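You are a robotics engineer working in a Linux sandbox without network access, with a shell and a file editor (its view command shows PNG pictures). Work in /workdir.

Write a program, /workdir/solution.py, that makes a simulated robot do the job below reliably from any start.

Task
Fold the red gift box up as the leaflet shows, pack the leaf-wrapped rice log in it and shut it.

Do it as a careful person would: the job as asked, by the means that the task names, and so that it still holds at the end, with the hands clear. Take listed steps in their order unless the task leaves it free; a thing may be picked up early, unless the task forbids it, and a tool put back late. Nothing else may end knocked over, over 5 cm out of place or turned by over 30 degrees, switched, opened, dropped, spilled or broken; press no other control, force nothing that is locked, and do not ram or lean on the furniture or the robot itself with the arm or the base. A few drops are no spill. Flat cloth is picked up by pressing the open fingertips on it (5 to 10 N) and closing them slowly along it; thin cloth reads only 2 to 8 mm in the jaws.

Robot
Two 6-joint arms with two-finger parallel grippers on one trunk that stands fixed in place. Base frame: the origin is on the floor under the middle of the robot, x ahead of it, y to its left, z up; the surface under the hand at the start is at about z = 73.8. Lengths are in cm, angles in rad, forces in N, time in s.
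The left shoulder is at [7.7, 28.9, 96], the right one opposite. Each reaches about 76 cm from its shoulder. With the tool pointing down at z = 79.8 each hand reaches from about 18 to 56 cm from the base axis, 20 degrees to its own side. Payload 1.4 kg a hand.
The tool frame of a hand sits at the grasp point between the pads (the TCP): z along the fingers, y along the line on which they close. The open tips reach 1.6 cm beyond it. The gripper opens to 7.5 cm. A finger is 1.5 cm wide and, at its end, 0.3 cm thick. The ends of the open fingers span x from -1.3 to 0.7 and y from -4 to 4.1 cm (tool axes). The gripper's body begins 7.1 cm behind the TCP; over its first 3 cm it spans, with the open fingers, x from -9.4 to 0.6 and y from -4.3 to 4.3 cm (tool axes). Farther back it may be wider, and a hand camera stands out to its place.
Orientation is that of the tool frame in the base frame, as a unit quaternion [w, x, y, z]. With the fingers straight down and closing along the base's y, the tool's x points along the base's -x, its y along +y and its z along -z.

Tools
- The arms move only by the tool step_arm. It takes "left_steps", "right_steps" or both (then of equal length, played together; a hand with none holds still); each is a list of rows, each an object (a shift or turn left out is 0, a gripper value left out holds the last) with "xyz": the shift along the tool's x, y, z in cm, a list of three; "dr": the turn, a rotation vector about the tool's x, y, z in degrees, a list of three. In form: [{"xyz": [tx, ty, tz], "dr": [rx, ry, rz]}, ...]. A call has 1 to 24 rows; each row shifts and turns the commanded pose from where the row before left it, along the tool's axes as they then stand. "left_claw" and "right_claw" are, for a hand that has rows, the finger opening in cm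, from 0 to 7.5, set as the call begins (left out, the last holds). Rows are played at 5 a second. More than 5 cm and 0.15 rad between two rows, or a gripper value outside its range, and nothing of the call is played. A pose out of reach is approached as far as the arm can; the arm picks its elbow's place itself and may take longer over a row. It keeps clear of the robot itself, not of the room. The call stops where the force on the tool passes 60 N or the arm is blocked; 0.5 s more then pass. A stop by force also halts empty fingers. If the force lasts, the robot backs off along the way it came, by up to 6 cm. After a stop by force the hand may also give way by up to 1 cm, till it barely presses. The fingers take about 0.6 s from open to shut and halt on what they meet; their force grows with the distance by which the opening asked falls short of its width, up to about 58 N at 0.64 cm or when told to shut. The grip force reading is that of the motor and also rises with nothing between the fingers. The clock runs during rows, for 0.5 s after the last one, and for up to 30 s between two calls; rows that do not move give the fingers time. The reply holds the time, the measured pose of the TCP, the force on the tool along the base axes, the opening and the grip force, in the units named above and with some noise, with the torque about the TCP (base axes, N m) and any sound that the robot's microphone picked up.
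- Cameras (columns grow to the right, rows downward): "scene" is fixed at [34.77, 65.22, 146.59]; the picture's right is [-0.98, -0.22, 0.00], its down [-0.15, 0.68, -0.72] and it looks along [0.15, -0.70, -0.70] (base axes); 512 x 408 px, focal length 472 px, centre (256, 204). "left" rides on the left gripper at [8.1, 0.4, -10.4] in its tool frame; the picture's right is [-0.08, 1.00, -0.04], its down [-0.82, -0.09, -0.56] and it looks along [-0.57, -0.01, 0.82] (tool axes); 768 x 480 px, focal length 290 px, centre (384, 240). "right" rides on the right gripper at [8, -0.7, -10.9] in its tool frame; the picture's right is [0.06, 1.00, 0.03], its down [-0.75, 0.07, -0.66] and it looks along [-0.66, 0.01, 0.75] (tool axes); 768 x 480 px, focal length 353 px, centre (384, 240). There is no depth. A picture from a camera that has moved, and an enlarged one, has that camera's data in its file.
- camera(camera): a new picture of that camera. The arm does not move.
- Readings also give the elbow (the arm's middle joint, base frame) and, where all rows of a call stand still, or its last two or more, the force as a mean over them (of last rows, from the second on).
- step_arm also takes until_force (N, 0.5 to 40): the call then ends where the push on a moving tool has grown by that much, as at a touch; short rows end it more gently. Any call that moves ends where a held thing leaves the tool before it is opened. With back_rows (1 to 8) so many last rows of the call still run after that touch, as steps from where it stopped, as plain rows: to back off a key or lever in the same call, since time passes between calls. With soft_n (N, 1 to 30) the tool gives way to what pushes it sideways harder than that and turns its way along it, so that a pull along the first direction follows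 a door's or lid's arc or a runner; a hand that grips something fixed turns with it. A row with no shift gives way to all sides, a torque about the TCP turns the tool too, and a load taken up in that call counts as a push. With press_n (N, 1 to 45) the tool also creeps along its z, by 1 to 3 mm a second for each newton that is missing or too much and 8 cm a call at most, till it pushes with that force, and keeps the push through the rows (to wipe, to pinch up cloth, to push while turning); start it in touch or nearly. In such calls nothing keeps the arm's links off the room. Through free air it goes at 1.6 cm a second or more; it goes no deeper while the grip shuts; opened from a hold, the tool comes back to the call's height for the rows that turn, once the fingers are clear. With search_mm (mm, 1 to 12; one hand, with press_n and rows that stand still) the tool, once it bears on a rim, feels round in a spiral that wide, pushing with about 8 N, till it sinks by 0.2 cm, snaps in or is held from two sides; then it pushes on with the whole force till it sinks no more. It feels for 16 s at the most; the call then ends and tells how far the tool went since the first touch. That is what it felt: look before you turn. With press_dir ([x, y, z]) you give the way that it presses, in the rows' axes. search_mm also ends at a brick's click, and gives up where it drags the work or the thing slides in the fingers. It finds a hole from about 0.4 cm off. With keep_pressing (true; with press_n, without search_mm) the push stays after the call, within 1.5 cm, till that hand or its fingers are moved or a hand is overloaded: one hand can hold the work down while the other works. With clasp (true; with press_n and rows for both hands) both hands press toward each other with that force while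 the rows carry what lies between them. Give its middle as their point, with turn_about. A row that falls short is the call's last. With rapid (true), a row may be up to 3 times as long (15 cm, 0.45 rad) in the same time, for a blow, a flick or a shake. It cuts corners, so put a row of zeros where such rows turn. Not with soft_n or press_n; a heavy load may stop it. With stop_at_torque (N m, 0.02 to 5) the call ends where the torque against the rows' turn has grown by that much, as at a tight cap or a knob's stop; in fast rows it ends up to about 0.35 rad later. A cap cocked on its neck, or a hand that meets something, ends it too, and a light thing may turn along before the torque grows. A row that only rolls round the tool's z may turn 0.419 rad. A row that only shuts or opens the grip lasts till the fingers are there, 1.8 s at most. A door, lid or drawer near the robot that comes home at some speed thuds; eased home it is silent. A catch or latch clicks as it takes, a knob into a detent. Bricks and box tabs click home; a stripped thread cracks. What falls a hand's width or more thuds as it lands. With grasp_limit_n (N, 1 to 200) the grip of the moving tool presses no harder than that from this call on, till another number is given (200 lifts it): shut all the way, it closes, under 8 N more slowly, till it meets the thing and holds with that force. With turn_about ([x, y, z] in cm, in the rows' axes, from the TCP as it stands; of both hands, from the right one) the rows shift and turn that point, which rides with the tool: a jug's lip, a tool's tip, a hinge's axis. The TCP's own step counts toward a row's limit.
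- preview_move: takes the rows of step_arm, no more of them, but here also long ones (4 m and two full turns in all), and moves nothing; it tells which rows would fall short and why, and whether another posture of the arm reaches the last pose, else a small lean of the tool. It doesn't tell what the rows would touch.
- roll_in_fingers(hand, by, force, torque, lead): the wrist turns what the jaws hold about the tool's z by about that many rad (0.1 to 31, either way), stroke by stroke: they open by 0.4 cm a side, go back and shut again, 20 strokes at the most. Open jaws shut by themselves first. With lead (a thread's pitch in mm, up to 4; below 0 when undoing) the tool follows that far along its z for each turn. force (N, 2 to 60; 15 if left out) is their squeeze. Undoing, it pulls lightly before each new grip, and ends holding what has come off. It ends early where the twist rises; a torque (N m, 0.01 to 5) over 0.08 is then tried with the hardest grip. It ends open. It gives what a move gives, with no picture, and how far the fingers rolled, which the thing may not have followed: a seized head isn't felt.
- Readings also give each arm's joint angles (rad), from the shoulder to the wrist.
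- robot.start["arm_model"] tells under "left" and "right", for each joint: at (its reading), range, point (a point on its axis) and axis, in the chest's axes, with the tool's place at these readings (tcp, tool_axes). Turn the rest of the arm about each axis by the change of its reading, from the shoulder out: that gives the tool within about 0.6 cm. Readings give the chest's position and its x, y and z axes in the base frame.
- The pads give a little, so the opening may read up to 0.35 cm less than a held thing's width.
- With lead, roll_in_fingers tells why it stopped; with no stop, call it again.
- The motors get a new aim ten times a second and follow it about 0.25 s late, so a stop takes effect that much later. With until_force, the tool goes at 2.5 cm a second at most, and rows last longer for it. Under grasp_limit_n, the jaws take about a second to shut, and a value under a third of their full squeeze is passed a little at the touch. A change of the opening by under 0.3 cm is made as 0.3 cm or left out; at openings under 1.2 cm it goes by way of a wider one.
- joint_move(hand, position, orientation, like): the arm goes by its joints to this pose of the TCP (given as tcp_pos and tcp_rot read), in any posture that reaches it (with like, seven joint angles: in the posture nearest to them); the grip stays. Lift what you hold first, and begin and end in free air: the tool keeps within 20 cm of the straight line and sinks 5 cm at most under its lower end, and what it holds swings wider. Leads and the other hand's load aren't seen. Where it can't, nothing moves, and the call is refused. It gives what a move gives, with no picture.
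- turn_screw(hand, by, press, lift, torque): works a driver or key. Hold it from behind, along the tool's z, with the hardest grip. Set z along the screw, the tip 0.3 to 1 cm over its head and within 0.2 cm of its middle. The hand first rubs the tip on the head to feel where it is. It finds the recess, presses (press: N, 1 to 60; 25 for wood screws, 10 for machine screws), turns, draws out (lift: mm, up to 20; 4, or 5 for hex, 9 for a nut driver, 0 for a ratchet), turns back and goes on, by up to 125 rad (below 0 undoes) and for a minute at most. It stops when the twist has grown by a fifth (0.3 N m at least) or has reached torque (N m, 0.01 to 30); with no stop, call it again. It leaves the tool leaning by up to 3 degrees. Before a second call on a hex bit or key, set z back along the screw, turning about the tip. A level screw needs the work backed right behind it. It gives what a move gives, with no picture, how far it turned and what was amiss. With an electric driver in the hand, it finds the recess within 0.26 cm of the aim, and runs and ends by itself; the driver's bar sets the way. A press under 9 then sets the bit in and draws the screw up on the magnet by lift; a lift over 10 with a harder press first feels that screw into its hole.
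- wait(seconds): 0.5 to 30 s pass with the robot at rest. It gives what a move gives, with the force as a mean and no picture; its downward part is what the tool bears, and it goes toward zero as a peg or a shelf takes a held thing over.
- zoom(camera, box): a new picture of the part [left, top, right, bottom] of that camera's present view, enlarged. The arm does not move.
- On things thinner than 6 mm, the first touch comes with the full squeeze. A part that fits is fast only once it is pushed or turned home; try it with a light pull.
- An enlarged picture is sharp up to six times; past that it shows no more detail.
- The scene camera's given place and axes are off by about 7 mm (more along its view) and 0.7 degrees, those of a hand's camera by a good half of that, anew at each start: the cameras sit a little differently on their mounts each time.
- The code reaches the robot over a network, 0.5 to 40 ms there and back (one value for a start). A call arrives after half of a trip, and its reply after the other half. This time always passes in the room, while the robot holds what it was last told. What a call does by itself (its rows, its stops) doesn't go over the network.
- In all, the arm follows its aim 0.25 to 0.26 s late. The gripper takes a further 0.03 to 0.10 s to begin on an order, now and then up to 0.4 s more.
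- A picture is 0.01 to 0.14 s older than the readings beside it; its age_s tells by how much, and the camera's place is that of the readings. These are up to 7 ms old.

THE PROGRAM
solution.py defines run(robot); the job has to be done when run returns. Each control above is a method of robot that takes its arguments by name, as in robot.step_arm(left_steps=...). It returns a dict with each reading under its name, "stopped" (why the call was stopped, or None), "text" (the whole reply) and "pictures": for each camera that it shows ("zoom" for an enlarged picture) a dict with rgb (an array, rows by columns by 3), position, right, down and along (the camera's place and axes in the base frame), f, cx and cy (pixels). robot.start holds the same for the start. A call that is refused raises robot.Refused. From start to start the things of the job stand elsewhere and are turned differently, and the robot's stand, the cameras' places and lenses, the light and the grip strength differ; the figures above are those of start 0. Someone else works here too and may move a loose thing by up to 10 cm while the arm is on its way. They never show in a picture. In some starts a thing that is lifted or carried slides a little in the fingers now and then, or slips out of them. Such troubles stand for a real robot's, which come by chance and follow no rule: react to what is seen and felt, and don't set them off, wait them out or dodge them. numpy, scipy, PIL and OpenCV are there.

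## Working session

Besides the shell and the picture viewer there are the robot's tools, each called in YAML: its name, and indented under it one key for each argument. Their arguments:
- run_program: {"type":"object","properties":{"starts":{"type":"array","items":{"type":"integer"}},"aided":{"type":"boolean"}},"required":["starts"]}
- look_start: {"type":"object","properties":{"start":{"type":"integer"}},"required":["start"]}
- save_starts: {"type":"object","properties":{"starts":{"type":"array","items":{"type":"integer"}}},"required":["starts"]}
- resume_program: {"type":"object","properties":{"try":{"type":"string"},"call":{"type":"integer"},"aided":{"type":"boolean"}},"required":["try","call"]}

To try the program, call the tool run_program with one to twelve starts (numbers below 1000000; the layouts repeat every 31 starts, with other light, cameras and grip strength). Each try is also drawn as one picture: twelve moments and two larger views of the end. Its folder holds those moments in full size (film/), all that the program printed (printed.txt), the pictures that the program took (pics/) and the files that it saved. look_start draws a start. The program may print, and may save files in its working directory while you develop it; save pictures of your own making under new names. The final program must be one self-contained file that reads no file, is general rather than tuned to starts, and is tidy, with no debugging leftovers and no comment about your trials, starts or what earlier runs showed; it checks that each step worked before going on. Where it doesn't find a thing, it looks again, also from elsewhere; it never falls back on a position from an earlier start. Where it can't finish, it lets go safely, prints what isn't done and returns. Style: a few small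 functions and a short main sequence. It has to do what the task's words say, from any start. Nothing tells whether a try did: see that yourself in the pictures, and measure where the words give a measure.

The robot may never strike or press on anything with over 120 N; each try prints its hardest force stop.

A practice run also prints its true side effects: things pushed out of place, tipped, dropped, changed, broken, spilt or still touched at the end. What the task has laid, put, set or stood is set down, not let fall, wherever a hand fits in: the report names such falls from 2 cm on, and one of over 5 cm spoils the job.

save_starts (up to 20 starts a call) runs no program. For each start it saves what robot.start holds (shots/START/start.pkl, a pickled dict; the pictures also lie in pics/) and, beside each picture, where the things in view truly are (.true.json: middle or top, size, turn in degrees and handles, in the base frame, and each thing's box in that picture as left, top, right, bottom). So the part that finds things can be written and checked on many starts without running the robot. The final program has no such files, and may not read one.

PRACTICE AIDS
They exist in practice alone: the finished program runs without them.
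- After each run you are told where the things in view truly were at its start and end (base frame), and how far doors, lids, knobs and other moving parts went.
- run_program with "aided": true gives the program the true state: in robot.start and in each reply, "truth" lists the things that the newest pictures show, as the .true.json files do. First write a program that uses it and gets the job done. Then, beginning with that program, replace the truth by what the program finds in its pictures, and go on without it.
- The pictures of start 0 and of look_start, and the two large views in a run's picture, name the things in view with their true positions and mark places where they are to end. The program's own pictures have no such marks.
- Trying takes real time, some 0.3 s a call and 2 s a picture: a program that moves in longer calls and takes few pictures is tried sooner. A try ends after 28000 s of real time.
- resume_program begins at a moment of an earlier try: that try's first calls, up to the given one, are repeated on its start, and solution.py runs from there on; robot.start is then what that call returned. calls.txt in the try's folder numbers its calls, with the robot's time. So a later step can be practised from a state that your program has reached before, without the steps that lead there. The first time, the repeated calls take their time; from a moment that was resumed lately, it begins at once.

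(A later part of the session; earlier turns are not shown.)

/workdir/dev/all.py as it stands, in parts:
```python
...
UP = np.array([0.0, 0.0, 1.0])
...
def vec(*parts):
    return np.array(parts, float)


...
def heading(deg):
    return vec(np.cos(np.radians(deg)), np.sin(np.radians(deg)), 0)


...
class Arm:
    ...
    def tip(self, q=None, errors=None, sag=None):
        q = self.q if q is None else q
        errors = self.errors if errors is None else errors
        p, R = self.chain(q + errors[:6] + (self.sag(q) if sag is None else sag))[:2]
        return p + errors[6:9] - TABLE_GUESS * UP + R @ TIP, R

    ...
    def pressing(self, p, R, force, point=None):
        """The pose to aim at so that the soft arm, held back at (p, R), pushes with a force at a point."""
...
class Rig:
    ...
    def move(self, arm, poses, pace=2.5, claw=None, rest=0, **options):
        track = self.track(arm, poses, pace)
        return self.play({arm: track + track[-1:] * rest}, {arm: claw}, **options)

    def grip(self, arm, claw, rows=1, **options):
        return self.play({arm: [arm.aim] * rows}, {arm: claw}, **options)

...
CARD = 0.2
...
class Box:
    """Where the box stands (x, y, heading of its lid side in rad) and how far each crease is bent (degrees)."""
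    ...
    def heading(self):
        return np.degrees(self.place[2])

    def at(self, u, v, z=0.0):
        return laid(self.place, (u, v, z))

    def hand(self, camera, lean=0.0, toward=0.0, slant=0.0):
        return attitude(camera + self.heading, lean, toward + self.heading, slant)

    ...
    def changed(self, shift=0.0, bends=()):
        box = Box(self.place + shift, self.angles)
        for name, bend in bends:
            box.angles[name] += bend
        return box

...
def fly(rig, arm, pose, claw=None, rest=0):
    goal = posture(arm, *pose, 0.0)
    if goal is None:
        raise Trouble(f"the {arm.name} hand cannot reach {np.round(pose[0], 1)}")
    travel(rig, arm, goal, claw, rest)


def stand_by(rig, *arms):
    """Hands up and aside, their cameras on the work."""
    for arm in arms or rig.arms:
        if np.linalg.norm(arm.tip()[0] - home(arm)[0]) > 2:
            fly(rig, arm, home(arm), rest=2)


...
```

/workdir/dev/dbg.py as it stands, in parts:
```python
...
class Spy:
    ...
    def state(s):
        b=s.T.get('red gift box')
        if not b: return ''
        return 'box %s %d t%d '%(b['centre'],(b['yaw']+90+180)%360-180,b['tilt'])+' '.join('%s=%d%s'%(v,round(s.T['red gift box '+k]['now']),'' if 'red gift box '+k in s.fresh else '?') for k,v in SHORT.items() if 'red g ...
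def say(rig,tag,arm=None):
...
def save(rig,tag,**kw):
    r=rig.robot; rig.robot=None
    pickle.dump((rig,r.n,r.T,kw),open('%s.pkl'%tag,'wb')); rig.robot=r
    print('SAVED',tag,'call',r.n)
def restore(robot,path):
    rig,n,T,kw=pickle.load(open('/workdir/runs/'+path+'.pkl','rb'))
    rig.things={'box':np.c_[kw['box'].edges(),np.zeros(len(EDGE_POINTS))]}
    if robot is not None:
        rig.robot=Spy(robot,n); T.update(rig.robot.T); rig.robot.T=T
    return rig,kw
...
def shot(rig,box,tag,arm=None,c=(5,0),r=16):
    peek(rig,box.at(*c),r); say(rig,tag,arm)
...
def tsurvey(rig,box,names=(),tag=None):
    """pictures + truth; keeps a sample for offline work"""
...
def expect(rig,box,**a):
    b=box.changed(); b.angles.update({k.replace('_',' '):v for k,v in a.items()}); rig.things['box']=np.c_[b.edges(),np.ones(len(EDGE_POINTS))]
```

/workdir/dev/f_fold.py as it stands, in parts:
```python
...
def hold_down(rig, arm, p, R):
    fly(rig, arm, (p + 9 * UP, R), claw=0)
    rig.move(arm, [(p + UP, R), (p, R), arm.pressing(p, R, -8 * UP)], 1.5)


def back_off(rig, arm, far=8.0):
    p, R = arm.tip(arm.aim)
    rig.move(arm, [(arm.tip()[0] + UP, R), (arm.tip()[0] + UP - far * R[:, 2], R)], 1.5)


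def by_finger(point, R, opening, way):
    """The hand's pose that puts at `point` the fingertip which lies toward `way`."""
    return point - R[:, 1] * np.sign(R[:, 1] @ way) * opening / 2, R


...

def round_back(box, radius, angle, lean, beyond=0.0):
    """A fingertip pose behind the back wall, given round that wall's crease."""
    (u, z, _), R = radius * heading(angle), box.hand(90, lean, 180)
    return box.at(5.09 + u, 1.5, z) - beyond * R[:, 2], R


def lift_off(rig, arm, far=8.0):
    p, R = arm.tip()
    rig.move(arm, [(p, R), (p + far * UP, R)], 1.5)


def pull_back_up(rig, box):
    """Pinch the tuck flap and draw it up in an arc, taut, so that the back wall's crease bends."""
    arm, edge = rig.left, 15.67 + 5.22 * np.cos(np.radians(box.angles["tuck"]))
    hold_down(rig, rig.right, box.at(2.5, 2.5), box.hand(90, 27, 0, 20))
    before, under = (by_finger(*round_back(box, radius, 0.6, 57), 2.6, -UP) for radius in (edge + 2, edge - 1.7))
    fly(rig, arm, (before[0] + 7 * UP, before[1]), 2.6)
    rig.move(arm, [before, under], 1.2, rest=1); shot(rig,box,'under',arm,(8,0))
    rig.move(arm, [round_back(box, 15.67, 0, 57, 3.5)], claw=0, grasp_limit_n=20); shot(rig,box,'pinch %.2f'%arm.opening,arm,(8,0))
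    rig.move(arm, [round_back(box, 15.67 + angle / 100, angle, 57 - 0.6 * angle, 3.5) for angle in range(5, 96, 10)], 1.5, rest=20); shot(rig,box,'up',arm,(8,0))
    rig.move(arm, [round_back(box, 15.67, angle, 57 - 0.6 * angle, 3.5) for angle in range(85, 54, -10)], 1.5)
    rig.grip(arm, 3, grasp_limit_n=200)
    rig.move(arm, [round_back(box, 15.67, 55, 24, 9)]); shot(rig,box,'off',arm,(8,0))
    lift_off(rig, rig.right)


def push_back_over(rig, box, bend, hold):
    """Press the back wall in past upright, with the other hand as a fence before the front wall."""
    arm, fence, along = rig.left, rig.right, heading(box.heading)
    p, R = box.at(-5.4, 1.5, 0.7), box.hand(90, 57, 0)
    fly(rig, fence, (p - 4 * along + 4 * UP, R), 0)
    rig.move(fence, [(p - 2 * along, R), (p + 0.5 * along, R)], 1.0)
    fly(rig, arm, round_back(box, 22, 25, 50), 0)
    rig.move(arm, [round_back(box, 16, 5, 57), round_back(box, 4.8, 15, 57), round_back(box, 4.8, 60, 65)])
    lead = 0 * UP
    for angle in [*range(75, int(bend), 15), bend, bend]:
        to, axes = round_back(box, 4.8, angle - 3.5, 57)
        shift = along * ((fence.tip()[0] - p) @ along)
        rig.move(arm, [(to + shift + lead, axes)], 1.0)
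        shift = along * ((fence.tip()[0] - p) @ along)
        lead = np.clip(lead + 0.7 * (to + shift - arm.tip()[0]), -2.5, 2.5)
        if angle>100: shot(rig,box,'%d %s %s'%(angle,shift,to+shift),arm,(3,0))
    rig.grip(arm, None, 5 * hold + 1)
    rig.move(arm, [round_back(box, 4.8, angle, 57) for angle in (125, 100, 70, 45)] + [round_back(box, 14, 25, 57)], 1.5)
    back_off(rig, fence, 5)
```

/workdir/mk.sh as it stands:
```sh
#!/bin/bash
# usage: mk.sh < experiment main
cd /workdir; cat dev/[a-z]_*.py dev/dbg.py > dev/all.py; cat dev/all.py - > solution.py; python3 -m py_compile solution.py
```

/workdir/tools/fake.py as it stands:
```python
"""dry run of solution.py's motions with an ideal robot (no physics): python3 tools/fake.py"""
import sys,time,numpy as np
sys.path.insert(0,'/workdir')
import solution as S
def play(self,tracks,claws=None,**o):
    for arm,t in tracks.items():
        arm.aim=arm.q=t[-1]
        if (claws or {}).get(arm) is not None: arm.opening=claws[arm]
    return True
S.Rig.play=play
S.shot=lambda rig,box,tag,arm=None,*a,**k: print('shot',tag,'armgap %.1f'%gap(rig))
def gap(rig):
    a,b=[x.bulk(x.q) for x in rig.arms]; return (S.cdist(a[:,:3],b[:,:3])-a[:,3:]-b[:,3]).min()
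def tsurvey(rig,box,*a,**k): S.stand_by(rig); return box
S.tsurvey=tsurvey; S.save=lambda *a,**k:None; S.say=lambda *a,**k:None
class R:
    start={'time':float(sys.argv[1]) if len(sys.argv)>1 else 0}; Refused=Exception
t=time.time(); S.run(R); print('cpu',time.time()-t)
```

resume_program:
  try: "033_start0"
  call: 235
  aided: true

```text
start 0: the program ran to its end; ended at 411 s after 24 calls; force stops 0; side effects: none; picture: runs/034_start0/film.png
truly, at the start (base frame, cm): red gift box middle [42.1, 5.6, 73.9], turned -86.0 degrees; leaf-wrapped rice log middle [56.2, -11.8, 76.0], turned -72.0 degrees; red gift box inside top [42.5, 5.6, 74.0], turned -86.0 degrees; red gift box left front ear middle [33.7, 16.1, 73.9], turned to -0.0 degrees (shut 90.0, open 0.0); red gift box front wall middle [34.2, 5.1, 73.9], turned to -0.0 degrees (shut 90.0, open 0.0); red gift box right inner wall middle [43.2, -12.4, 73.9], turned to -0.0 degrees (shut 90.0, open 0.0); red gift box right wall top middle [43.1, -9.4, 73.9], turned to -0.0 degrees (shut 90.0, open 0.0); red gift box left outer wall middle [41.4, 17.5, 73.9], turned to -0.0 degrees (shut 90.0, open 0.0); red gift box right front ear middle [35.1, -5.9, 73.9], turned to -0.0 degrees (shut 90.0, open 0.0); red gift box left wall top middle [41.2, 20.6, 73.9], turned to -0.0 degrees (shut 90.0, open 0.0); red gift box right outer wall middle [42.9, -6.3, 73.9], turned to -0.0 degrees (shut 90.0, open 0.0); red gift box left inner wall middle [41.0, 23.6, 73.9], turned to -0.0 degrees (shut 90.0, open 0.0); red gift box left back ear middle [49.2, 17.1, 73.9], turned to -0.0 degrees (shut 90.0, open 0.0); red gift box back wall middle [50.1, 6.1, 73.9], turned to -0.0 degrees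 (shut 90.0, open 0.0); red gift box right back ear middle [50.6, -5.0, 73.9], turned to -0.0 degrees (shut 90.0, open 0.0); filter chamber middle [44.2, -40.7, 76.5], turned -90.0 degrees
truly, at the end (base frame, cm): red gift box middle [43.9, 9.1, 73.9], turned 11.0 degrees; leaf-wrapped rice log middle [61.8, -18.7, 76.0], turned -51.0 degrees; red gift box inside top [43.8, 9.5, 74.0], turned 11.0 degrees; red gift box tuck flap middle [40.3, 27.1, 86.3], turned to 11.9 degrees (shut 90.0, open 0.0); red gift box left lid wing middle [31.2, 20.0, 81.0], turned to 0.2 degrees (shut 90.0, open 0.0); red gift box lid middle [41.3, 22.0, 80.9], turned to 0.6 degrees (shut 90.0, open 0.0); red gift box left back ear middle [31.7, 13.9, 75.6], turned to 0.1 degrees (shut 90.0, open 0.0); red gift box back wall middle [42.5, 16.2, 75.7], turned to 41.2 degrees (shut 90.0, open 0.0); red gift box right lid wing middle [51.5, 24.0, 81.0], turned to 0.5 degrees (shut 90.0, open 0.0); filter chamber middle [44.2, -40.7, 76.5], turned -90.0 degrees; red gift box left inner wall middle [26.2, 5.6, 74.4], turned to 10.2 degrees (shut 90.0, open 0.0); red gift box left wall top middle [29.1, 6.2, 73.9], turned to -0.7 degrees (shut 90.0, open 0.0); red gift box left outer wall middle [32.2, 6.8, 73.9], turned to 0.3 degrees (shut 90.0, open 0.0); glass with sweet milk middle [31.6, -50.5, 78.0], turned -86.0 degrees; red gift box left front ear middle [34.1, 1.7, 76.5], turned to -1.2 degrees (shut 90.0, open 0.0); red gift box right back ear middle [53.4, 18.2, 75.6], turned to 0.1 degrees (shut 90.0, open 0.0)
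truly, parts that move: red gift box left front ear turns from 90 (shut) to 0 (open) degrees: -0 at the start, -1.2 to -0 on the way, -1.2 at the end; red gift box front wall turns from 90 (shut) to 0 (open) degrees: -0 at the start, -0 to 90.5 on the way, 85.6 at the end; red gift box right inner wall turns from 90 (shut) to 0 (open) degrees: -0 at the start, -0 to -0 on the way, -0 at the end; red gift box right wall top turns from 90 (shut) to 0 (open) degrees: -0 at the start, -0 to 0.1 on the way, 0.1 at the end; red gift box left outer wall turns from 90 (shut) to 0 (open) degrees: -0 at the start, -0 to 0.5 on the way, 0.3 at the end; red gift box right front ear turns from 90 (shut) to 0 (open) degrees: -0 at the start, -1.2 to -0 on the way, -1.2 at the end; red gift box left wall top turns from 90 (shut) to 0 (open) degrees: -0 at the start, -0.7 to -0 on the way, -0.7 at the end; red gift box right outer wall turns from 90 (shut) to 0 (open) degrees: -0 at the start, -0 to 0.5 on the way, 0.4 at the end
#243 105 [-0.04  0.34  0.  ] [42.24 14.55  4.7 ] tip [42.32 14.74  4.81] aim [42.03 14.07  5.03] F [ 5.  5. -3.] box [44.0, 11.0, 76.0] 95 t25 F=90 B=52 tuck=11 eFL=-1 eFR=-1 oL=0 tL=-1 iL=10? oR=0 wR=0
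#245 120 [-0.03  0.28  0.  ] [42.37 13.31  4.3 ] tip [42.31 13.    4.53] aim [42.1  12.72  4.55] F [1. 0. 1.] box [44.1, 10.6, 76.7] 96 t33 F=90 B=45 tuck=11? eFL=-1 eFR=-1 tL=-1 iL=10 oR=0 wR=0
#247 135 [-0.03  0.29  0.  ] [42.48 12.29  3.59] tip [42.46 12.21  3.73] aim [42.26 11.85  3.68] F [ 4.  2. -2.] box [44.1, 10.6, 76.6] 95 t33 F=90 B=43 tuck=11? eFL=-1 eFR=-1 tL=-1 iL=10 oR=0 wR=0
#249 150 [-0.03  0.3   0.  ] [42.57 11.48  2.65] tip [42.53 11.4   2.73] aim [42.36 11.09  2.64] F [-1.  1.  1.] box [44.1, 10.7, 76.6] 95 t33 F=89 B=43 tuck=11? eFL=-1 eFR=-1 tL=-1 iL=10 oR=0 wR=0?
#251 150 [-0.03  0.3   0.  ] [42.57 11.48  2.65] tip [42.48 11.41  2.64] aim [42.39 11.16  2.58] F [-1.  1.  1.] box [44.1, 10.7, 76.6] 96 t32 F=89 B=43 tuck=11? eFL=-1 eFR=-1 tL=-1 iL=10 oR=0 wR=0?
#259 [44.13  8.07] 101.6 box [43.9, 9.1, 73.9] 101 t0 F=86? B=41 lid=1 tuck=12 eFL=-1 eFR=-1? tL=-1 iL=10 wR=0
SAVED b call 259
```

```bash
cd /workdir && python3 - <<'E'
s=open('/workdir/dev/f_fold.py').read()
i=s.index('def pull_back_up')
s=s[:i]+'''def pull_back_up(rig, box):
    """Pinch the tuck flap and draw it up in an arc, taut, so that the back wall's crease bends."""
    arm, edge = rig.left, 15.67 + 5.22 * np.cos(np.radians(box.angles["tuck"]))
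    before, under = (by_finger(*round_back(box, radius, 0.6, 57), 2.6, -UP) for radius in (edge + 2, edge - 1.7))
    fly(rig, arm, (before[0] + 7 * UP, before[1]), 2.6)
    rig.move(arm, [before, under], 1.2, rest=1)
    rig.move(arm, [round_back(box, 15.67, 0, 57, 3.5)], claw=0, grasp_limit_n=20)
    rig.move(arm, [round_back(box, 15.67 + angle / 130, angle, 57 - 0.75 * angle, 3.5) for angle in range(10, 91, 10)], 1.5, rest=20); shot(rig,box,'up',arm,(8,0))
    rig.move(arm, [round_back(box, 15.67, angle, 57 - 0.75 * angle, 3.5) for angle in range(80, 49, -10)], 1.5)
    rig.grip(arm, 3, grasp_limit_n=200)
    rig.move(arm, [round_back(box, 15.67, 50, 20, 8), round_back(box, 24, 25, 50)]); shot(rig,box,'off',arm,(8,0))


def push_back_up(rig, box):
    arm = rig.left
    fly(rig, arm, round_back(box, 24, 25, 50), 0)
    way = [round_back(box, 16, 5, 57), round_back(box, 4.8, 15, 57)] + [round_back(box, 4.8, angle, 65) for angle in (50, 70, 90, 112)]
    rig.move(arm, way, 1.5, rest=20); shot(rig,box,'pushed',arm,(8,0))
    rig.move(arm, way[:1:-1] + [round_back(box, 14, 20, 57)], 1.5)


def push_back_over(rig, box, bend, hold):
    """Press the back wall in past upright, with the other hand as a fence before the front wall."""
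    arm, fence, along = rig.left, rig.right, heading(box.heading)
    p, R = box.at(-5.4, 1.5, 0.7), box.hand(90, 57, 0)
    fly(rig, fence, (p - 4 * along + 4 * UP, R), 0)
    rig.move(fence, [(p - 2 * along, R), (p + 0.5 * along, R)], 1.0)
    fly(rig, arm, round_back(box, 22, 25, 50), 0)
    rig.move(arm, [round_back(box, 12, 22, 66), round_back(box, 5.6, 55, 66)])
    lead = 0 * UP
    for angle in [*range(90, int(bend), 15), bend, bend]:
        to, axes = round_back(box, 4.2, angle - 4, 57)
        shift = along * ((fence.tip()[0] - p) @ along)
        rig.move(arm, [(to + shift + lead, axes)], 1.0)
        shift = along * ((fence.tip()[0] - p) @ along)
        lead = np.clip(lead + 0.7 * (to + shift - arm.tip()[0]), -2.5, 2.5)
        if angle>100: shot(rig,box,'%d %s %s'%(angle,shift,to+shift),arm,(3,0))
    rig.grip(arm, None, 5 * hold + 1)
    rig.move(arm, [round_back(box, 4.5, angle, 57) for angle in (125, 100, 70, 45)] + [round_back(box, 14, 25, 57)], 1.5)
    back_off(rig, fence, 5)
'''
open('/workdir/dev/f_fold.py','w').write(s)
E
cat > /tmp/main.py <<'E'
@guarded
def run(robot):
    rig,kw=restore(robot,'031_start0/f'); box=kw['box']; L,Rt=rig.arms
    stand_by(rig)
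    hold_down(rig, rig.right, box.at(2.3, 2.5), box.hand(90, 27, 0, 20))
    pull_back_up(rig,box); expect(rig,box,back=50,lid=5)
    push_back_up(rig,box); expect(rig,box,back=60,lid=5)
    lift_off(rig,Rt)
    box=tsurvey(rig,box,['back','lid','tuck'],'a')
    save(rig,'a',box=box,centre=kw['centre'])
    push_back_over(rig,box,150,4); expect(rig,box,back=85,lid=0)
    box=tsurvey(rig,box,['back','lid','tuck'],'b')
    save(rig,'b',box=box,centre=kw['centre'])
E
sed -i "s/and abs(s.T\['red gift box '+k\]\['now'\])>=0.5/and abs(s.T['red gift box '+k]['now'])>=1.5/" dev/dbg.py
./mk.sh < /tmp/main.py; python3 tools/fake.py
```

```text
shot up armgap 4.9
shot off armgap 25.3
shot pushed armgap 2.7
shot 105 [-0.05  0.49  0.  ] [42.26 14.81  4.12] armgap 9.3
shot 120 [-0.05  0.49  0.  ] [42.35 13.77  3.77] armgap 8.2
shot 135 [-0.05  0.49  0.  ] [42.44 12.86  3.17] armgap 7.2
shot 150 [-0.05  0.49  0.  ] [42.51 12.14  2.35] armgap 6.3
shot 150 [-0.05  0.49  0.  ] [42.51 12.14  2.35] armgap 6.3
cpu 0.17998957633972168
```

resume_program:
  try: "031_start0"
  call: 212
  aided: true

```text
start 0: the program ran to its end; ended at 424 s after 48 calls; force stops 0; side effects: none; picture: runs/035_start0/film.png
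truly, at the start (base frame, cm): red gift box middle [42.1, 5.6, 73.9], turned -86.0 degrees; leaf-wrapped rice log middle [56.2, -11.8, 76.0], turned -72.0 degrees; red gift box inside top [42.5, 5.6, 74.0], turned -86.0 degrees; red gift box left front ear middle [33.7, 16.1, 73.9], turned to -0.0 degrees (shut 90.0, open 0.0); red gift box front wall middle [34.2, 5.1, 73.9], turned to -0.0 degrees (shut 90.0, open 0.0); red gift box right inner wall middle [43.2, -12.4, 73.9], turned to -0.0 degrees (shut 90.0, open 0.0); red gift box right wall top middle [43.1, -9.4, 73.9], turned to -0.0 degrees (shut 90.0, open 0.0); red gift box left outer wall middle [41.4, 17.5, 73.9], turned to -0.0 degrees (shut 90.0, open 0.0); red gift box right front ear middle [35.1, -5.9, 73.9], turned to -0.0 degrees (shut 90.0, open 0.0); red gift box left wall top middle [41.2, 20.6, 73.9], turned to -0.0 degrees (shut 90.0, open 0.0); red gift box right outer wall middle [42.9, -6.3, 73.9], turned to -0.0 degrees (shut 90.0, open 0.0); red gift box left inner wall middle [41.0, 23.6, 73.9], turned to -0.0 degrees (shut 90.0, open 0.0); red gift box left back ear middle [49.2, 17.1, 73.9], turned to -0.0 degrees (shut 90.0, open 0.0); red gift box back wall middle [50.1, 6.1, 73.9], turned to -0.0 degrees (shut 90.0, open 0.0); red gift box right back ear middle [50.6, -5.0, 73.9], turned to -0.0 degrees (shut 90.0, open 0.0); filter chamber middle [44.2, -40.7, 76.5], turned -90.0 degrees
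truly, at the end (base frame, cm): red gift box middle [44.2, 11.3, 73.9], turned 5.0 degrees; leaf-wrapped rice log middle [61.8, -18.7, 76.0], turned -51.0 degrees; red gift box inside top [44.2, 11.7, 74.0], turned 5.0 degrees; red gift box left lid wing middle [32.9, 22.0, 82.5], turned to 0.2 degrees (shut 90.0, open 0.0); red gift box tuck flap middle [42.9, 26.6, 88.8], turned to 18.3 degrees (shut 90.0, open 0.0); red gift box lid middle [43.2, 22.8, 82.4], turned to -0.5 degrees (shut 90.0, open 0.0); red gift box left back ear middle [32.6, 17.0, 76.0], turned to 0.1 degrees (shut 90.0, open 0.0); red gift box left inner wall middle [26.3, 9.8, 74.3], turned to 10.2 degrees (shut 90.0, open 0.0); red gift box back wall middle [43.6, 18.1, 76.2], turned to 53.4 degrees (shut 90.0, open 0.0); red gift box left wall top middle [29.2, 10.0, 73.9], turned to -0.6 degrees (shut 90.0, open 0.0); red gift box left outer wall middle [32.3, 10.3, 73.9], turned to 0.1 degrees (shut 90.0, open 0.0); red gift box right lid wing middle [53.5, 23.7, 82.5], turned to 0.5 degrees (shut 90.0, open 0.0); red gift box left front ear middle [33.7, 5.0, 76.5], turned to -1.2 degrees (shut 90.0, open 0.0); filter chamber middle [44.2, -40.7, 76.5], turned -90.0 degrees; glass with sweet milk middle [31.6, -50.5, 78.0], turned -86.0 degrees; red gift box front wall middle [44.7, 6.0, 76.7], turned to 85.7 degrees (shut 90.0, open 0.0)
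truly, parts that move: red gift box left front ear turns from 90 (shut) to 0 (open) degrees: -0 at the start, -1.2 to -0 on the way, -1.2 at the end; red gift box front wall turns from 90 (shut) to 0 (open) degrees: -0 at the start, -0 to 86.9 on the way, 85.7 at the end; red gift box right inner wall turns from 90 (shut) to 0 (open) degrees: -0 at the start, -0 to -0 on the way, -0 at the end; red gift box right wall top turns from 90 (shut) to 0 (open) degrees: -0 at the start, -0 to 0.1 on the way, 0.1 at the end; red gift box left outer wall turns from 90 (shut) to 0 (open) degrees: -0 at the start, -0 to 0.1 on the way, 0.1 at the end; red gift box right front ear turns from 90 (shut) to 0 (open) degrees: -0 at the start, -1.2 to -0 on the way, -1.2 at the end; red gift box left wall top turns from 90 (shut) to 0 (open) degrees: -0 at the start, -0.6 to -0 on the way, -0.6 at the end; red gift box right outer wall turns from 90 (shut) to 0 (open) degrees: -0 at the start, -0 to 0.2 on the way, 0.2 at the end
#222 up tip [42.55 15.04 19.08] aim [42.28 14.48 19.81] F [-5.  2. -5.] box [44.1, 11.4, 73.9] 94 t1 F=86 B=86 lid=5 tuck=9 iL=10
#226 off tip [40.13 36.81 10.03] aim [40.15 36.76 10.15] F [-7. -7.  1.] box [44.1, 11.3, 73.9] 95 t0 F=86 B=42 tuck=19 iL=10
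#230 pushed tip [42.95 14.18  3.95] aim [42.39 13.32  4.45] F [ 1.  5. -1.] box [44.1, 11.2, 73.9] 95 t0 F=86 B=104 lid=-10 tuck=18 iL=10
#237 [44.32 10.39] 94.8 box [44.1, 11.2, 73.9] 95 t0 F=86 B=53 tuck=18 iL=10
SAVED a call 237
#244 105 [-0.03  0.36  0.  ] [42.44 14.9   4.12] tip [42.43 15.01  4.01] aim [42.35 14.65  4.37] F [ 1.  1. -2.] box [44.0, 11.2, 75.8] 95 t21 F=86 B=62 tuck=18 iL=10?
#246 120 [-0.03  0.33  0.  ] [42.53 13.84  3.77] tip [42.58 13.94  3.77] aim [42.45 13.53  4.11] F [2. 1. 1.] box [44.1, 11.0, 76.2] 95 t27 F=87 B=57 tuck=18? iL=10?
#248 135 [-0.03  0.33  0.  ] [42.6  12.92  3.17] tip [42.68 12.79  3.45] aim [42.49 12.52  3.5 ] F [3. 1. 0.] box [44.1, 10.9, 76.4] 95 t30 F=87 B=56 tuck=18? iL=10?
#250 150 [-0.03  0.33  0.  ] [42.66 12.2   2.35] tip [42.73 12.2   2.57] aim [42.49 11.89  2.49] F [-5. -1.  4.] box [44.1, 11.0, 76.4] 95 t29 F=87 B=55 tuck=18? iL=10?
#252 150 [-0.03  0.33  0.  ] [42.66 12.2   2.35] tip [42.71 12.17  2.4 ] aim [42.45 11.89  2.33] F [ 1. -0.  1.] box [44.1, 11.0, 76.3] 95 t28 F=87 B=55 tuck=18? iL=10
#260 [44.48 10.58] 95.3 box [44.2, 11.3, 73.9] 95 t0 F=86 B=53 tuck=18 iL=10
SAVED b call 260
```

```bash
cd /workdir
python3 - <<'E'
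s=open('/workdir/dev/f_fold.py').read()
i=s.index('def round_back')
s=s[:i]+'''def lift_off(rig, arm, far=8.0):
    p, R = arm.tip()
    rig.move(arm, [(p, R), (p + far * UP, R)], 1.5)


def on_lid(box, wall, slope, far, radius=5.71):
    """The left hand's pose `far` up a lid of some slope, when the back wall stands at an angle."""
    (u, z, _), R = radius * heading(wall), box.hand(90, 90 - slope, 180)
    return box.at(5.09 + u, 1.5, z + CARD / 2) - far * R[:, 2], R


def lift_lid(rig, box):
    """Pinch the tuck flap and draw it up, taut, until the jaws can slide down over the lid."""
    arm, edge = rig.left, 15.67 + 5.22 * np.cos(np.radians(box.angles["tuck"]))
    before, under = (by_finger(*on_lid(box, 0.3, 33, 0, radius), 2.6, -UP) for radius in (edge + 2, edge - 1.7))
    fly(rig, arm, (before[0] + 7 * UP, before[1]), 2.6)
    rig.move(arm, [before, under], 1.2, rest=1)
    rig.move(arm, [on_lid(box, 0, 33, 3.5, 15.67)], claw=0, grasp_limit_n=20)
    way = [on_lid(box, angle, 33 + 0.7 * angle, 3.5, 15.67 + angle / 130) for angle in range(10, 81, 10)]
    rig.move(arm, way, 1.5, rest=15); shot(rig,box,'up',arm,(8,0))
    rig.move(arm, way[:2:-1], 1.5)
    rig.grip(arm, 4.5, grasp_limit_n=200); shot(rig,box,'off',arm,(8,0))


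def bend_back_wall(rig, box, wall, slope, bend, hold):
    """Clamp the lid, press the back wall on its crease with it and swing it in past upright."""
    arm = rig.left
    rig.move(arm, [on_lid(box, wall, slope, 13), on_lid(box, wall, slope, 8)], 1.5, rest=1)
    rig.grip(arm, 0, grasp_limit_n=25); shot(rig,box,'clamp %.2f'%arm.opening,arm,(8,0))

    def pose(angle, press):
        return on_lid(box, angle, min(angle, 54 + 0.4 * angle), 8, 5.71 - press)

    rig.move(arm, [pose(angle, 0.8 * (angle > 80)) for angle in np.linspace(wall, 112, 7)], 1.2, rest=1); shot(rig,box,'112',arm,(8,0))
    lift_off(rig, rig.right, 7)
    stand_by(rig, rig.right); shot(rig,box,'left',arm,(8,0))
    for a in (125,bend):
        rig.move(arm, [pose(angle, 0.8*(bend-angle)/(bend-112)) for angle in (a-10,a)], 1.0, rest=1); shot(rig,box,str(a),arm,(8,0))
    rig.grip(arm, None, 5 * hold + 1)
    rig.move(arm, [pose(angle, 0) for angle in np.linspace(bend, 88, 6)], 1.2)
    rig.grip(arm, 4.5, grasp_limit_n=200)
    rig.move(arm, [on_lid(box, 88, 82, 17)])
'''
open('/workdir/dev/f_fold.py','w').write(s)
E
cat > /tmp/main.py <<'E'
@guarded
def run(robot):
    rig,kw=restore(robot,'031_start0/f'); box=kw['box']; L,Rt=rig.arms
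    stand_by(rig)
    hold_down(rig, rig.right, box.at(1.5, 2.5), box.hand(90, 24, 0, 20))
    lift_lid(rig,box)
    bend_back_wall(rig,box,37,39,148,4); expect(rig,box,back=85,lid=-10)
    box=tsurvey(rig,box,['back','lid','tuck'],'b')
    save(rig,'b',box=box,centre=kw['centre'])
E
./mk.sh < /tmp/main.py; python3 tools/fake.py
```

```text
shot up armgap 7.7
shot off armgap 16.2
shot clamp 0.00 armgap 15.2
shot 112 armgap -0.3
shot left armgap 29.6
shot 125 armgap 27.0
TROUBLE the left hand cannot reach [43.   7.2 10.5] [('run', 1080), ('bend_back_wall', 990), ('move', 242), ('track', 236)]
cpu 0.08923888206481934
```

resume_program:
  try: "031_start0"
  call: 212
  aided: true

```text
start 0: the program ran to its end; ended at 375 s after 20 calls; force stops 0; side effects: gift box is still touched; gift box lid is still touched; gift box flap is still touched; picture: runs/036_start0/film.png
truly, at the start (base frame, cm): red gift box middle [42.1, 5.6, 73.9], turned -86.0 degrees; leaf-wrapped rice log middle [56.2, -11.8, 76.0], turned -72.0 degrees; red gift box inside top [42.5, 5.6, 74.0], turned -86.0 degrees; red gift box left front ear middle [33.7, 16.1, 73.9], turned to -0.0 degrees (shut 90.0, open 0.0); red gift box front wall middle [34.2, 5.1, 73.9], turned to -0.0 degrees (shut 90.0, open 0.0); red gift box right inner wall middle [43.2, -12.4, 73.9], turned to -0.0 degrees (shut 90.0, open 0.0); red gift box right wall top middle [43.1, -9.4, 73.9], turned to -0.0 degrees (shut 90.0, open 0.0); red gift box left outer wall middle [41.4, 17.5, 73.9], turned to -0.0 degrees (shut 90.0, open 0.0); red gift box right front ear middle [35.1, -5.9, 73.9], turned to -0.0 degrees (shut 90.0, open 0.0); red gift box left wall top middle [41.2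, 20.6, 73.9], turned to -0.0 degrees (shut 90.0, open 0.0); red gift box right outer wall middle [42.9, -6.3, 73.9], turned to -0.0 degrees (shut 90.0, open 0.0); red gift box left inner wall middle [41.0, 23.6, 73.9], turned to -0.0 degrees (shut 90.0, open 0.0); red gift box left back ear middle [49.2, 17.1, 73.9], turned to -0.0 degrees (shut 90.0, open 0.0); red gift box back wall middle [50.1, 6.1, 73.9], turned to -0.0 degrees (shut 90.0, open 0.0); red gift box right back ear middle [50.6, -5.0, 73.9], turned to -0.0 degrees (shut 90.0, open 0.0); filter chamber middle [44.2, -40.7, 76.5], turned -90.0 degrees
truly, at the end (base frame, cm): red gift box middle [44.1, 11.3, 73.9], turned 4.0 degrees; leaf-wrapped rice log middle [61.8, -18.7, 76.0], turned -51.0 degrees; red gift box inside top [44.0, 11.7, 74.0], turned 4.0 degrees; red gift box tuck flap middle [43.7, 15.7, 92.0], turned to 3.7 degrees (shut 90.0, open 0.0); red gift box lid middle [43.7, 16.3, 84.5], turned to 5.8 degrees (shut 90.0, open 0.0); red gift box back wall middle [43.7, 16.5, 76.7], turned to 87.7 degrees (shut 90.0, open 0.0); red gift box front wall middle [44.5, 6.1, 76.7], turned to 86.2 degrees (shut 90.0, open 0.0); red gift box left outer wall middle [32.2, 10.4, 73.9], turned to 0.1 degrees (shut 90.0, open 0.0); red gift box left back ear middle [32.6, 15.7, 76.5], turned to 0.1 degrees (shut 90.0, open 0.0); red gift box left lid wing middle [33.3, 15.5, 84.6], turned to 0.2 degrees (shut 90.0, open 0.0); red gift box left front ear middle [33.5, 5.2, 76.5], turned to -1.2 degrees (shut 90.0, open 0.0); red gift box left wall top middle [29.1, 10.2, 73.9], turned to -0.6 degrees (shut 90.0, open 0.0); red gift box right lid wing middle [54.0, 17.1, 84.6], turned to 0.5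 degrees (shut 90.0, open 0.0); red gift box right back ear middle [54.7, 17.4, 76.5], turned to 0.1 degrees (shut 90.0, open 0.0); red gift box right outer wall middle [56.0, 12.3, 73.9], turned to 0.2 degrees (shut 90.0, open 0.0); red gift box left inner wall middle [26.1, 9.9, 74.3], turned to 10.2 degrees (shut 90.0, open 0.0)
truly, parts that move: red gift box left front ear turns from 90 (shut) to 0 (open) degrees: -0 at the start, -1.2 to -0 on the way, -1.2 at the end; red gift box front wall turns from 90 (shut) to 0 (open) degrees: -0 at the start, -0 to 86.5 on the way, 86.2 at the end; red gift box right inner wall turns from 90 (shut) to 0 (open) degrees: -0 at the start, -0 to -0 on the way, -0 at the end; red gift box right wall top turns from 90 (shut) to 0 (open) degrees: -0 at the start, -0 to 0.1 on the way, 0.1 at the end; red gift box left outer wall turns from 90 (shut) to 0 (open) degrees: -0 at the start, -0 to 0.1 on the way, 0.1 at the end; red gift box right front ear turns from 90 (shut) to 0 (open) degrees: -0 at the start, -1.2 to -0 on the way, -1.2 at the end; red gift box left wall top turns from 90 (shut) to 0 (open) degrees: -0 at the start, -0.6 to -0 on the way, -0.6 at the end; red gift box right outer wall turns from 90 (shut) to 0 (open) degrees: -0 at the start, -0 to 0.2 on the way, 0.2 at the end
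#222 up tip [42.24 18.54 18.78] aim [41.94 17.99 19.64] F [-4.  3. -5.] box [44.1, 11.4, 73.9] 94 t1 F=86 B=75 lid=6 tuck=8 iL=10
#225 off tip [41.28 28.71 13.36] aim [40.89 28.98 13.43] F [ 1. -1.  1.] box [44.0, 11.4, 73.9] 95 t0 F=86 B=36 tuck=18 iL=10
#228 clamp 0.13 tip [41.25 25.98  8.34] aim [41.19 25.84  8.57] F [0. 2. 0.] box [44.0, 11.4, 73.9] 95 t0 F=86 B=39 tuck=4 iL=10
   !! call 229 None ['left hand out of reach, approached as far as the arm can: row 15 (row 15: the arm would meet the other arm; short by 0.4 cm and 0.017 rad)']
#230 112 tip [42.35 15.09 13.64] aim [42.35 15.09 13.64] F [-7.  6. -0.] box [44.1, 11.3, 73.9] 94 t0 F=86 B=88 lid=6 tuck=4 iL=10
   !! call 231 None ['right hand out of reach, approached as far as the arm can: row 1 (row 1: the arm would meet the other arm; short by 1.3 cm and 0.035 rad)']
   !! call 232 None ['right hand out of reach, approached as far as the arm can: row 1 (row 1: the arm would meet the other arm; short by 3.6 cm and 0.052 rad)']
TROUBLE the right arm was stopped on its way [('run', 1080), ('bend_back_wall', 988), ('stand_by', 767), ('fly', 760), ('travel', 753)]
```

```bash
cd /workdir && python3 - <<'E'
s=open('/workdir/dev/f_fold.py').read()
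i=s.index('def bend_back_wall')
s=s[:i]+'''def bend_back_wall(rig, box, wall, slope, bend, hold):
    """Clamp the lid, press the back wall on its crease with it and swing it in past upright."""
    arm, along, push = rig.left, heading(box.heading), 2.0
    rig.move(arm, [on_lid(box, wall, slope, 13), on_lid(box, wall, slope, 8)], 1.5, rest=1)
    rig.grip(arm, 0, grasp_limit_n=25)
    far = (on_lid(box, wall, slope, 0)[0] - arm.tip()[0]) @ arm.tip()[1][:, 2]
    for angle in [*range(int(wall) + 15, 100, 15), 110, 111, 125, (125 + bend) / 2, bend, bend]:
        radial, tangent = (along * u + UP * z for u, z, _ in (heading(angle), heading(angle + 90)))
        p, R = on_lid(box, angle, np.interp(angle, [wall, 110, 150], [slope, 70, 88]), far)
        press = np.interp(angle, [70, 100, 125, 145], [0, 4, 4, 1])
        rig.move(arm, [arm.pressing(p, R, push * tangent - press * radial, p + far * R[:, 2])], 1.0)
        hinge = arm.tip()[0] + far * arm.tip()[1][:, 2] - box.at(5.09, 0, CARD / 2)
        push = np.clip(push - 1.2 * hinge @ tangent, 0, 7)
        if angle>100: shot(rig,box,'%d push %.1f far %.2f r %.2f a %.0f'%(angle,push,far,np.hypot(hinge@along,hinge[2]),np.degrees(np.arctan2(hinge[2],hinge@along))),None,(8,0))
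        if angle == 111:
            rig.move(rig.right, [(box.at(-1, 2.5, 7), None)], 1.5)
            stand_by(rig, rig.right)
    rig.grip(arm, None, 5 * hold + 1)
    rig.move(arm, [on_lid(box, angle, 88, far) for angle in np.linspace(bend, 88, 6)], 1.2)
    rig.grip(arm, 4.5, grasp_limit_n=200)
    rig.move(arm, [on_lid(box, 88, 75, 17)])
'''
open('/workdir/dev/f_fold.py','w').write(s)
E
./mk.sh < /tmp/main.py; python3 tools/fake.py
```

```text
shot up armgap 7.7
shot off armgap 16.2
shot 110 push 2.3 far 8.00 r 4.15 a 102 armgap 5.6
shot 111 push 2.5 far 8.00 r 4.32 a 108 armgap 5.1
shot 125 push 2.9 far 8.00 r 3.84 a 121 armgap 36.2
shot 136 push 2.4 far 8.00 r 4.80 a 141 armgap 33.4
shot 148 push 1.8 far 8.00 r 5.46 a 154 armgap 31.0
shot 148 push 1.4 far 8.00 r 5.27 a 151 armgap 31.1
cpu 0.1236124038696289
```

resume_program:
  try: "031_start0"
  call: 212
  aided: true

```text
start 0: the program ran to its end; ended at 398 s after 41 calls; force stops 0; side effects: none; picture: runs/037_start0/film.png
truly, at the start (base frame, cm): red gift box middle [42.1, 5.6, 73.9], turned -86.0 degrees; leaf-wrapped rice log middle [56.2, -11.8, 76.0], turned -72.0 degrees; red gift box inside top [42.5, 5.6, 74.0], turned -86.0 degrees; red gift box left front ear middle [33.7, 16.1, 73.9], turned to -0.0 degrees (shut 90.0, open 0.0); red gift box front wall middle [34.2, 5.1, 73.9], turned to -0.0 degrees (shut 90.0, open 0.0); red gift box right inner wall middle [43.2, -12.4, 73.9], turned to -0.0 degrees (shut 90.0, open 0.0); red gift box right wall top middle [43.1, -9.4, 73.9], turned to -0.0 degrees (shut 90.0, open 0.0); red gift box left outer wall middle [41.4, 17.5, 73.9], turned to -0.0 degrees (shut 90.0, open 0.0); red gift box right front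 ear middle [35.1, -5.9, 73.9], turned to -0.0 degrees (shut 90.0, open 0.0); red gift box left wall top middle [41.2, 20.6, 73.9], turned to -0.0 degrees (shut 90.0, open 0.0); red gift box right outer wall middle [42.9, -6.3, 73.9], turned to -0.0 degrees (shut 90.0, open 0.0); red gift box left inner wall middle [41.0, 23.6, 73.9], turned to -0.0 degrees (shut 90.0, open 0.0); red gift box left back ear middle [49.2, 17.1, 73.9], turned to -0.0 degrees (shut 90.0, open 0.0); red gift box back wall middle [50.1, 6.1, 73.9], turned to -0.0 degrees (shut 90.0, open 0.0); red gift box right back ear middle [50.6, -5.0, 73.9], turned to -0.0 degrees (shut 90.0, open 0.0); filter chamber middle [44.2, -40.7, 76.5], turned -90.0 degrees
truly, at the end (base frame, cm): red gift box middle [43.9, 10.8, 73.9], turned 5.0 degrees; leaf-wrapped rice log middle [61.8, -18.7, 76.0], turned -51.0 degrees; red gift box inside top [43.9, 11.2, 74.0], turned 5.0 degrees; red gift box left lid wing middle [32.7, 19.4, 83.4], turned to 0.2 degrees (shut 90.0, open 0.0); red gift box tuck flap middle [42.7, 24.5, 89.5], turned to 13.0 degrees (shut 90.0, open 0.0); red gift box lid middle [43.0, 20.3, 83.3], turned to -25.2 degrees (shut 90.0, open 0.0); red gift box left back ear middle [32.4, 15.6, 76.5], turned to -1.2 degrees (shut 90.0, open 0.0); red gift box back wall middle [43.4, 16.5, 76.6], turned to 76.7 degrees (shut 90.0, open 0.0); red gift box left inner wall middle [26.0, 9.2, 74.3], turned to 10.2 degrees (shut 90.0, open 0.0); red gift box left wall top middle [28.9, 9.5, 73.9], turned to -0.6 degrees (shut 90.0, open 0.0); red gift box left outer wall middle [32.0, 9.7, 73.9], turned to 0.0 degrees (shut 90.0, open 0.0); red gift box right lid wing middle [53.4, 21.3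, 83.4], turned to 0.5 degrees (shut 90.0, open 0.0); filter chamber middle [44.2, -40.7, 76.5], turned -90.0 degrees; red gift box left front ear middle [33.4, 4.5, 76.5], turned to -1.2 degrees (shut 90.0, open 0.0); glass with sweet milk middle [31.6, -50.5, 78.0], turned -86.0 degrees; red gift box front wall middle [44.4, 5.5, 76.7], turned to 85.8 degrees (shut 90.0, open 0.0)
truly, parts that move: red gift box left front ear turns from 90 (shut) to 0 (open) degrees: -0 at the start, -1.2 to -0 on the way, -1.2 at the end; red gift box front wall turns from 90 (shut) to 0 (open) degrees: -0 at the start, -0 to 86.5 on the way, 85.8 at the end; red gift box right inner wall turns from 90 (shut) to 0 (open) degrees: -0 at the start, -0 to -0 on the way, -0 at the end; red gift box right wall top turns from 90 (shut) to 0 (open) degrees: -0 at the start, -0 to 0.1 on the way, 0.1 at the end; red gift box left outer wall turns from 90 (shut) to 0 (open) degrees: -0 at the start, -0 to 0.2 on the way, 0 at the end; red gift box right front ear turns from 90 (shut) to 0 (open) degrees: -0 at the start, -1.2 to -0 on the way, -1.2 at the end; red gift box left wall top turns from 90 (shut) to 0 (open) degrees: -0 at the start, -0.6 to -0 on the way, -0.6 at the end; red gift box right outer wall turns from 90 (shut) to 0 (open) degrees: -0 at the start, -0.6 to 0.4 on the way, 0.4 at the end
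#222 up tip [42.27 18.52 18.76] aim [41.94 17.99 19.64] F [-4.  2. -4.] box [44.1, 11.4, 73.9] 94 t0 F=86 B=76 lid=6 tuck=8 iL=10
#225 off tip [41.24 28.91 13.27] aim [40.89 28.98 13.43] F [ 1. -0.  1.] box [44.0, 11.4, 73.9] 95 t0 F=86 B=36 tuck=18 iL=10
#233 110 push 4.8 far 8.00 r 5.53 a 104 box [44.1, 11.3, 73.9] 95 t0 F=86 B=104 lid=-33 tuck=3 iL=10
#235 111 push 4.9 far 8.00 r 5.53 a 110 box [44.1, 11.3, 73.9] 95 t0 F=86 B=110 lid=-38 tuck=3 iL=10
#239 125 push 4.7 far 8.00 r 5.91 a 127 box [44.2, 10.3, 73.9] 95 t0 F=86 B=119 lid=-43 tuck=3 iL=10?
#241 136 push 4.1 far 8.00 r 6.21 a 141 box [44.2, 10.3, 73.9] 95 t0 F=86 B=135 lid=-54 tuck=3 iL=10?
#243 148 push 4.3 far 8.00 r 6.36 a 147 box [44.2, 10.3, 73.9] 95 t0 F=86 B=141 lid=-55 tuck=3 eBL=-2 eBR=-2 iL=10?
#245 148 push 4.3 far 8.00 r 6.42 a 148 box [44.2, 10.3, 73.9] 95 t0 F=86 B=142 lid=-56 tuck=3 eBL=-4 eBR=-4 iL=10?
#253 [44.18 10.08] 95.6 box [43.9, 10.8, 73.9] 95 t0 F=86 B=77 lid=-25 tuck=13 iL=10
SAVED b call 253
```

```bash
cd /workdir
python3 - <<'E'
s=open('/workdir/dev/f_fold.py').read()
i=s.index('def bend_back_wall')
s=s[:i]+'''def bend_back_wall(rig, box, wall, slope, bend, hold):
    """Clamp the lid, press the back wall on its crease with it and swing it in past upright."""
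    arm, along, push = rig.left, heading(box.heading), 3.0
    rig.move(arm, [on_lid(box, wall, slope, 13), on_lid(box, wall, slope, 8)], 1.5, rest=1)
    rig.grip(arm, 0, grasp_limit_n=25)
    far = (on_lid(box, wall, slope, 0)[0] - arm.tip()[0]) @ arm.tip()[1][:, 2]
    for angle in [*range(int(wall) + 15, 100, 15), 110, 113, 125, (125 + bend) / 2, bend, bend]:
        radial, tangent = (along * u + UP * z for u, z, _ in (heading(angle), heading(angle + 90)))
        p, R = on_lid(box, angle, np.interp(angle, [wall, 110, 150], [slope, 70, 88]), far)
        press = np.interp(angle, [70, 100, 125, 145], [0, 5, 4, 1])
        rig.move(arm, [arm.pressing(p, R, push * tangent - press * radial, p + far * R[:, 2])], 1.0)
        if angle == 113:
            rig.move(rig.right, [(box.at(0.5, 2.5, 2), None), (box.at(-1, 2.5, 7), None)], 1.5)
            stand_by(rig, rig.right)
        hinge = arm.tip()[0] + far * arm.tip()[1][:, 2] - box.at(5.09, 0, CARD / 2)
        if angle > 120:
            slid = hinge @ along + np.sqrt(max(5.65 ** 2 - hinge[2] ** 2, 1))
            box, hinge = box.changed(slid * along), hinge - slid * along
        push = np.clip(push - 1.2 * hinge @ tangent, 0, 7)
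        if angle>112: shot(rig,box,'%d push %.1f far %.2f a %.0f %s'%(angle,push,far,np.degrees(np.arctan2(hinge[2],hinge@along)),box.place),None,(8,0))
    rig.grip(arm, None, 5 * hold + 1)
    rig.move(arm, [on_lid(box, *pose, far) for pose in np.linspace((bend, 88), (82, 96), 6)], 1.2, rest=12); shot(rig,box,'back')
    rig.grip(arm, 4.5, grasp_limit_n=200)
    rig.move(arm, [on_lid(box, 88, 78, 11), on_lid(box, 88, 78, 16.5)])


def turn_box(rig, box, goal):
    """Take the box by its front wall and slide it round to a place."""
    def held(place):
        return Box(place).at(-5.2, 4, 3), Box(place).hand(90, slant=12)

    (p, R), arm = held(box.place), rig.left
    fly(rig, arm, (p + 6 * UP, R), 4)
    rig.move(arm, [(p, R)], 1.5, rest=1)
    rig.grip(arm, 0, grasp_limit_n=25)
    rig.move(arm, [held(place) for place in np.linspace(box.place, goal, 15)], 1.0, rest=2)
    rig.grip(arm, 3, grasp_limit_n=200)
    lift_off(rig, arm, 6)
'''
open('/workdir/dev/f_fold.py','w').write(s)
E
cat > /tmp/main.py <<'E'
@guarded
def run(robot):
    rig,kw=restore(robot,'037_start0/b'); box=kw['box']; L,Rt=rig.arms
    hold_down(rig, rig.right, box.at(1.5, 2.5), box.hand(90, 24, 0, 20))
    w=box.angles['back']; s=w+box.angles['lid']
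    fly(rig,L,on_lid(box,w,s+2,18),4.5)
    bend_back_wall(rig,box,w,s,150,4); expect(rig,box,back=85,lid=-10)
    box=tsurvey(rig,box,['back','lid','tuck'],'b')
    save(rig,'b',box=box,centre=kw['centre'])
    turn_box(rig,box,vec(42,2,0)); box.place=vec(42,2,0); expect(rig,box)
    box=tsurvey(rig,box,[],'a')
    save(rig,'a',box=box,centre=kw['centre'])
E
./mk.sh < /tmp/main.py; python3 tools/fake.py
```

```text
shot 113 push 2.9 far 8.00 a 110 [44.18 10.08  1.67] armgap 38.6
shot 125 push 0.7 far 8.00 a 144 [43.94 12.47  1.67] armgap 36.0
shot 137 push 0.0 far 8.00 a 145 [43.77 14.26  1.67] armgap 35.6
shot 150 push 0.0 far 8.00 a 152 [43.68 15.19  1.67] armgap 34.7
shot 150 push 0.0 far 8.00 a 152 [43.59 16.11  1.67] armgap 35.6
shot back armgap 38.5
cpu 0.12685823440551758
```

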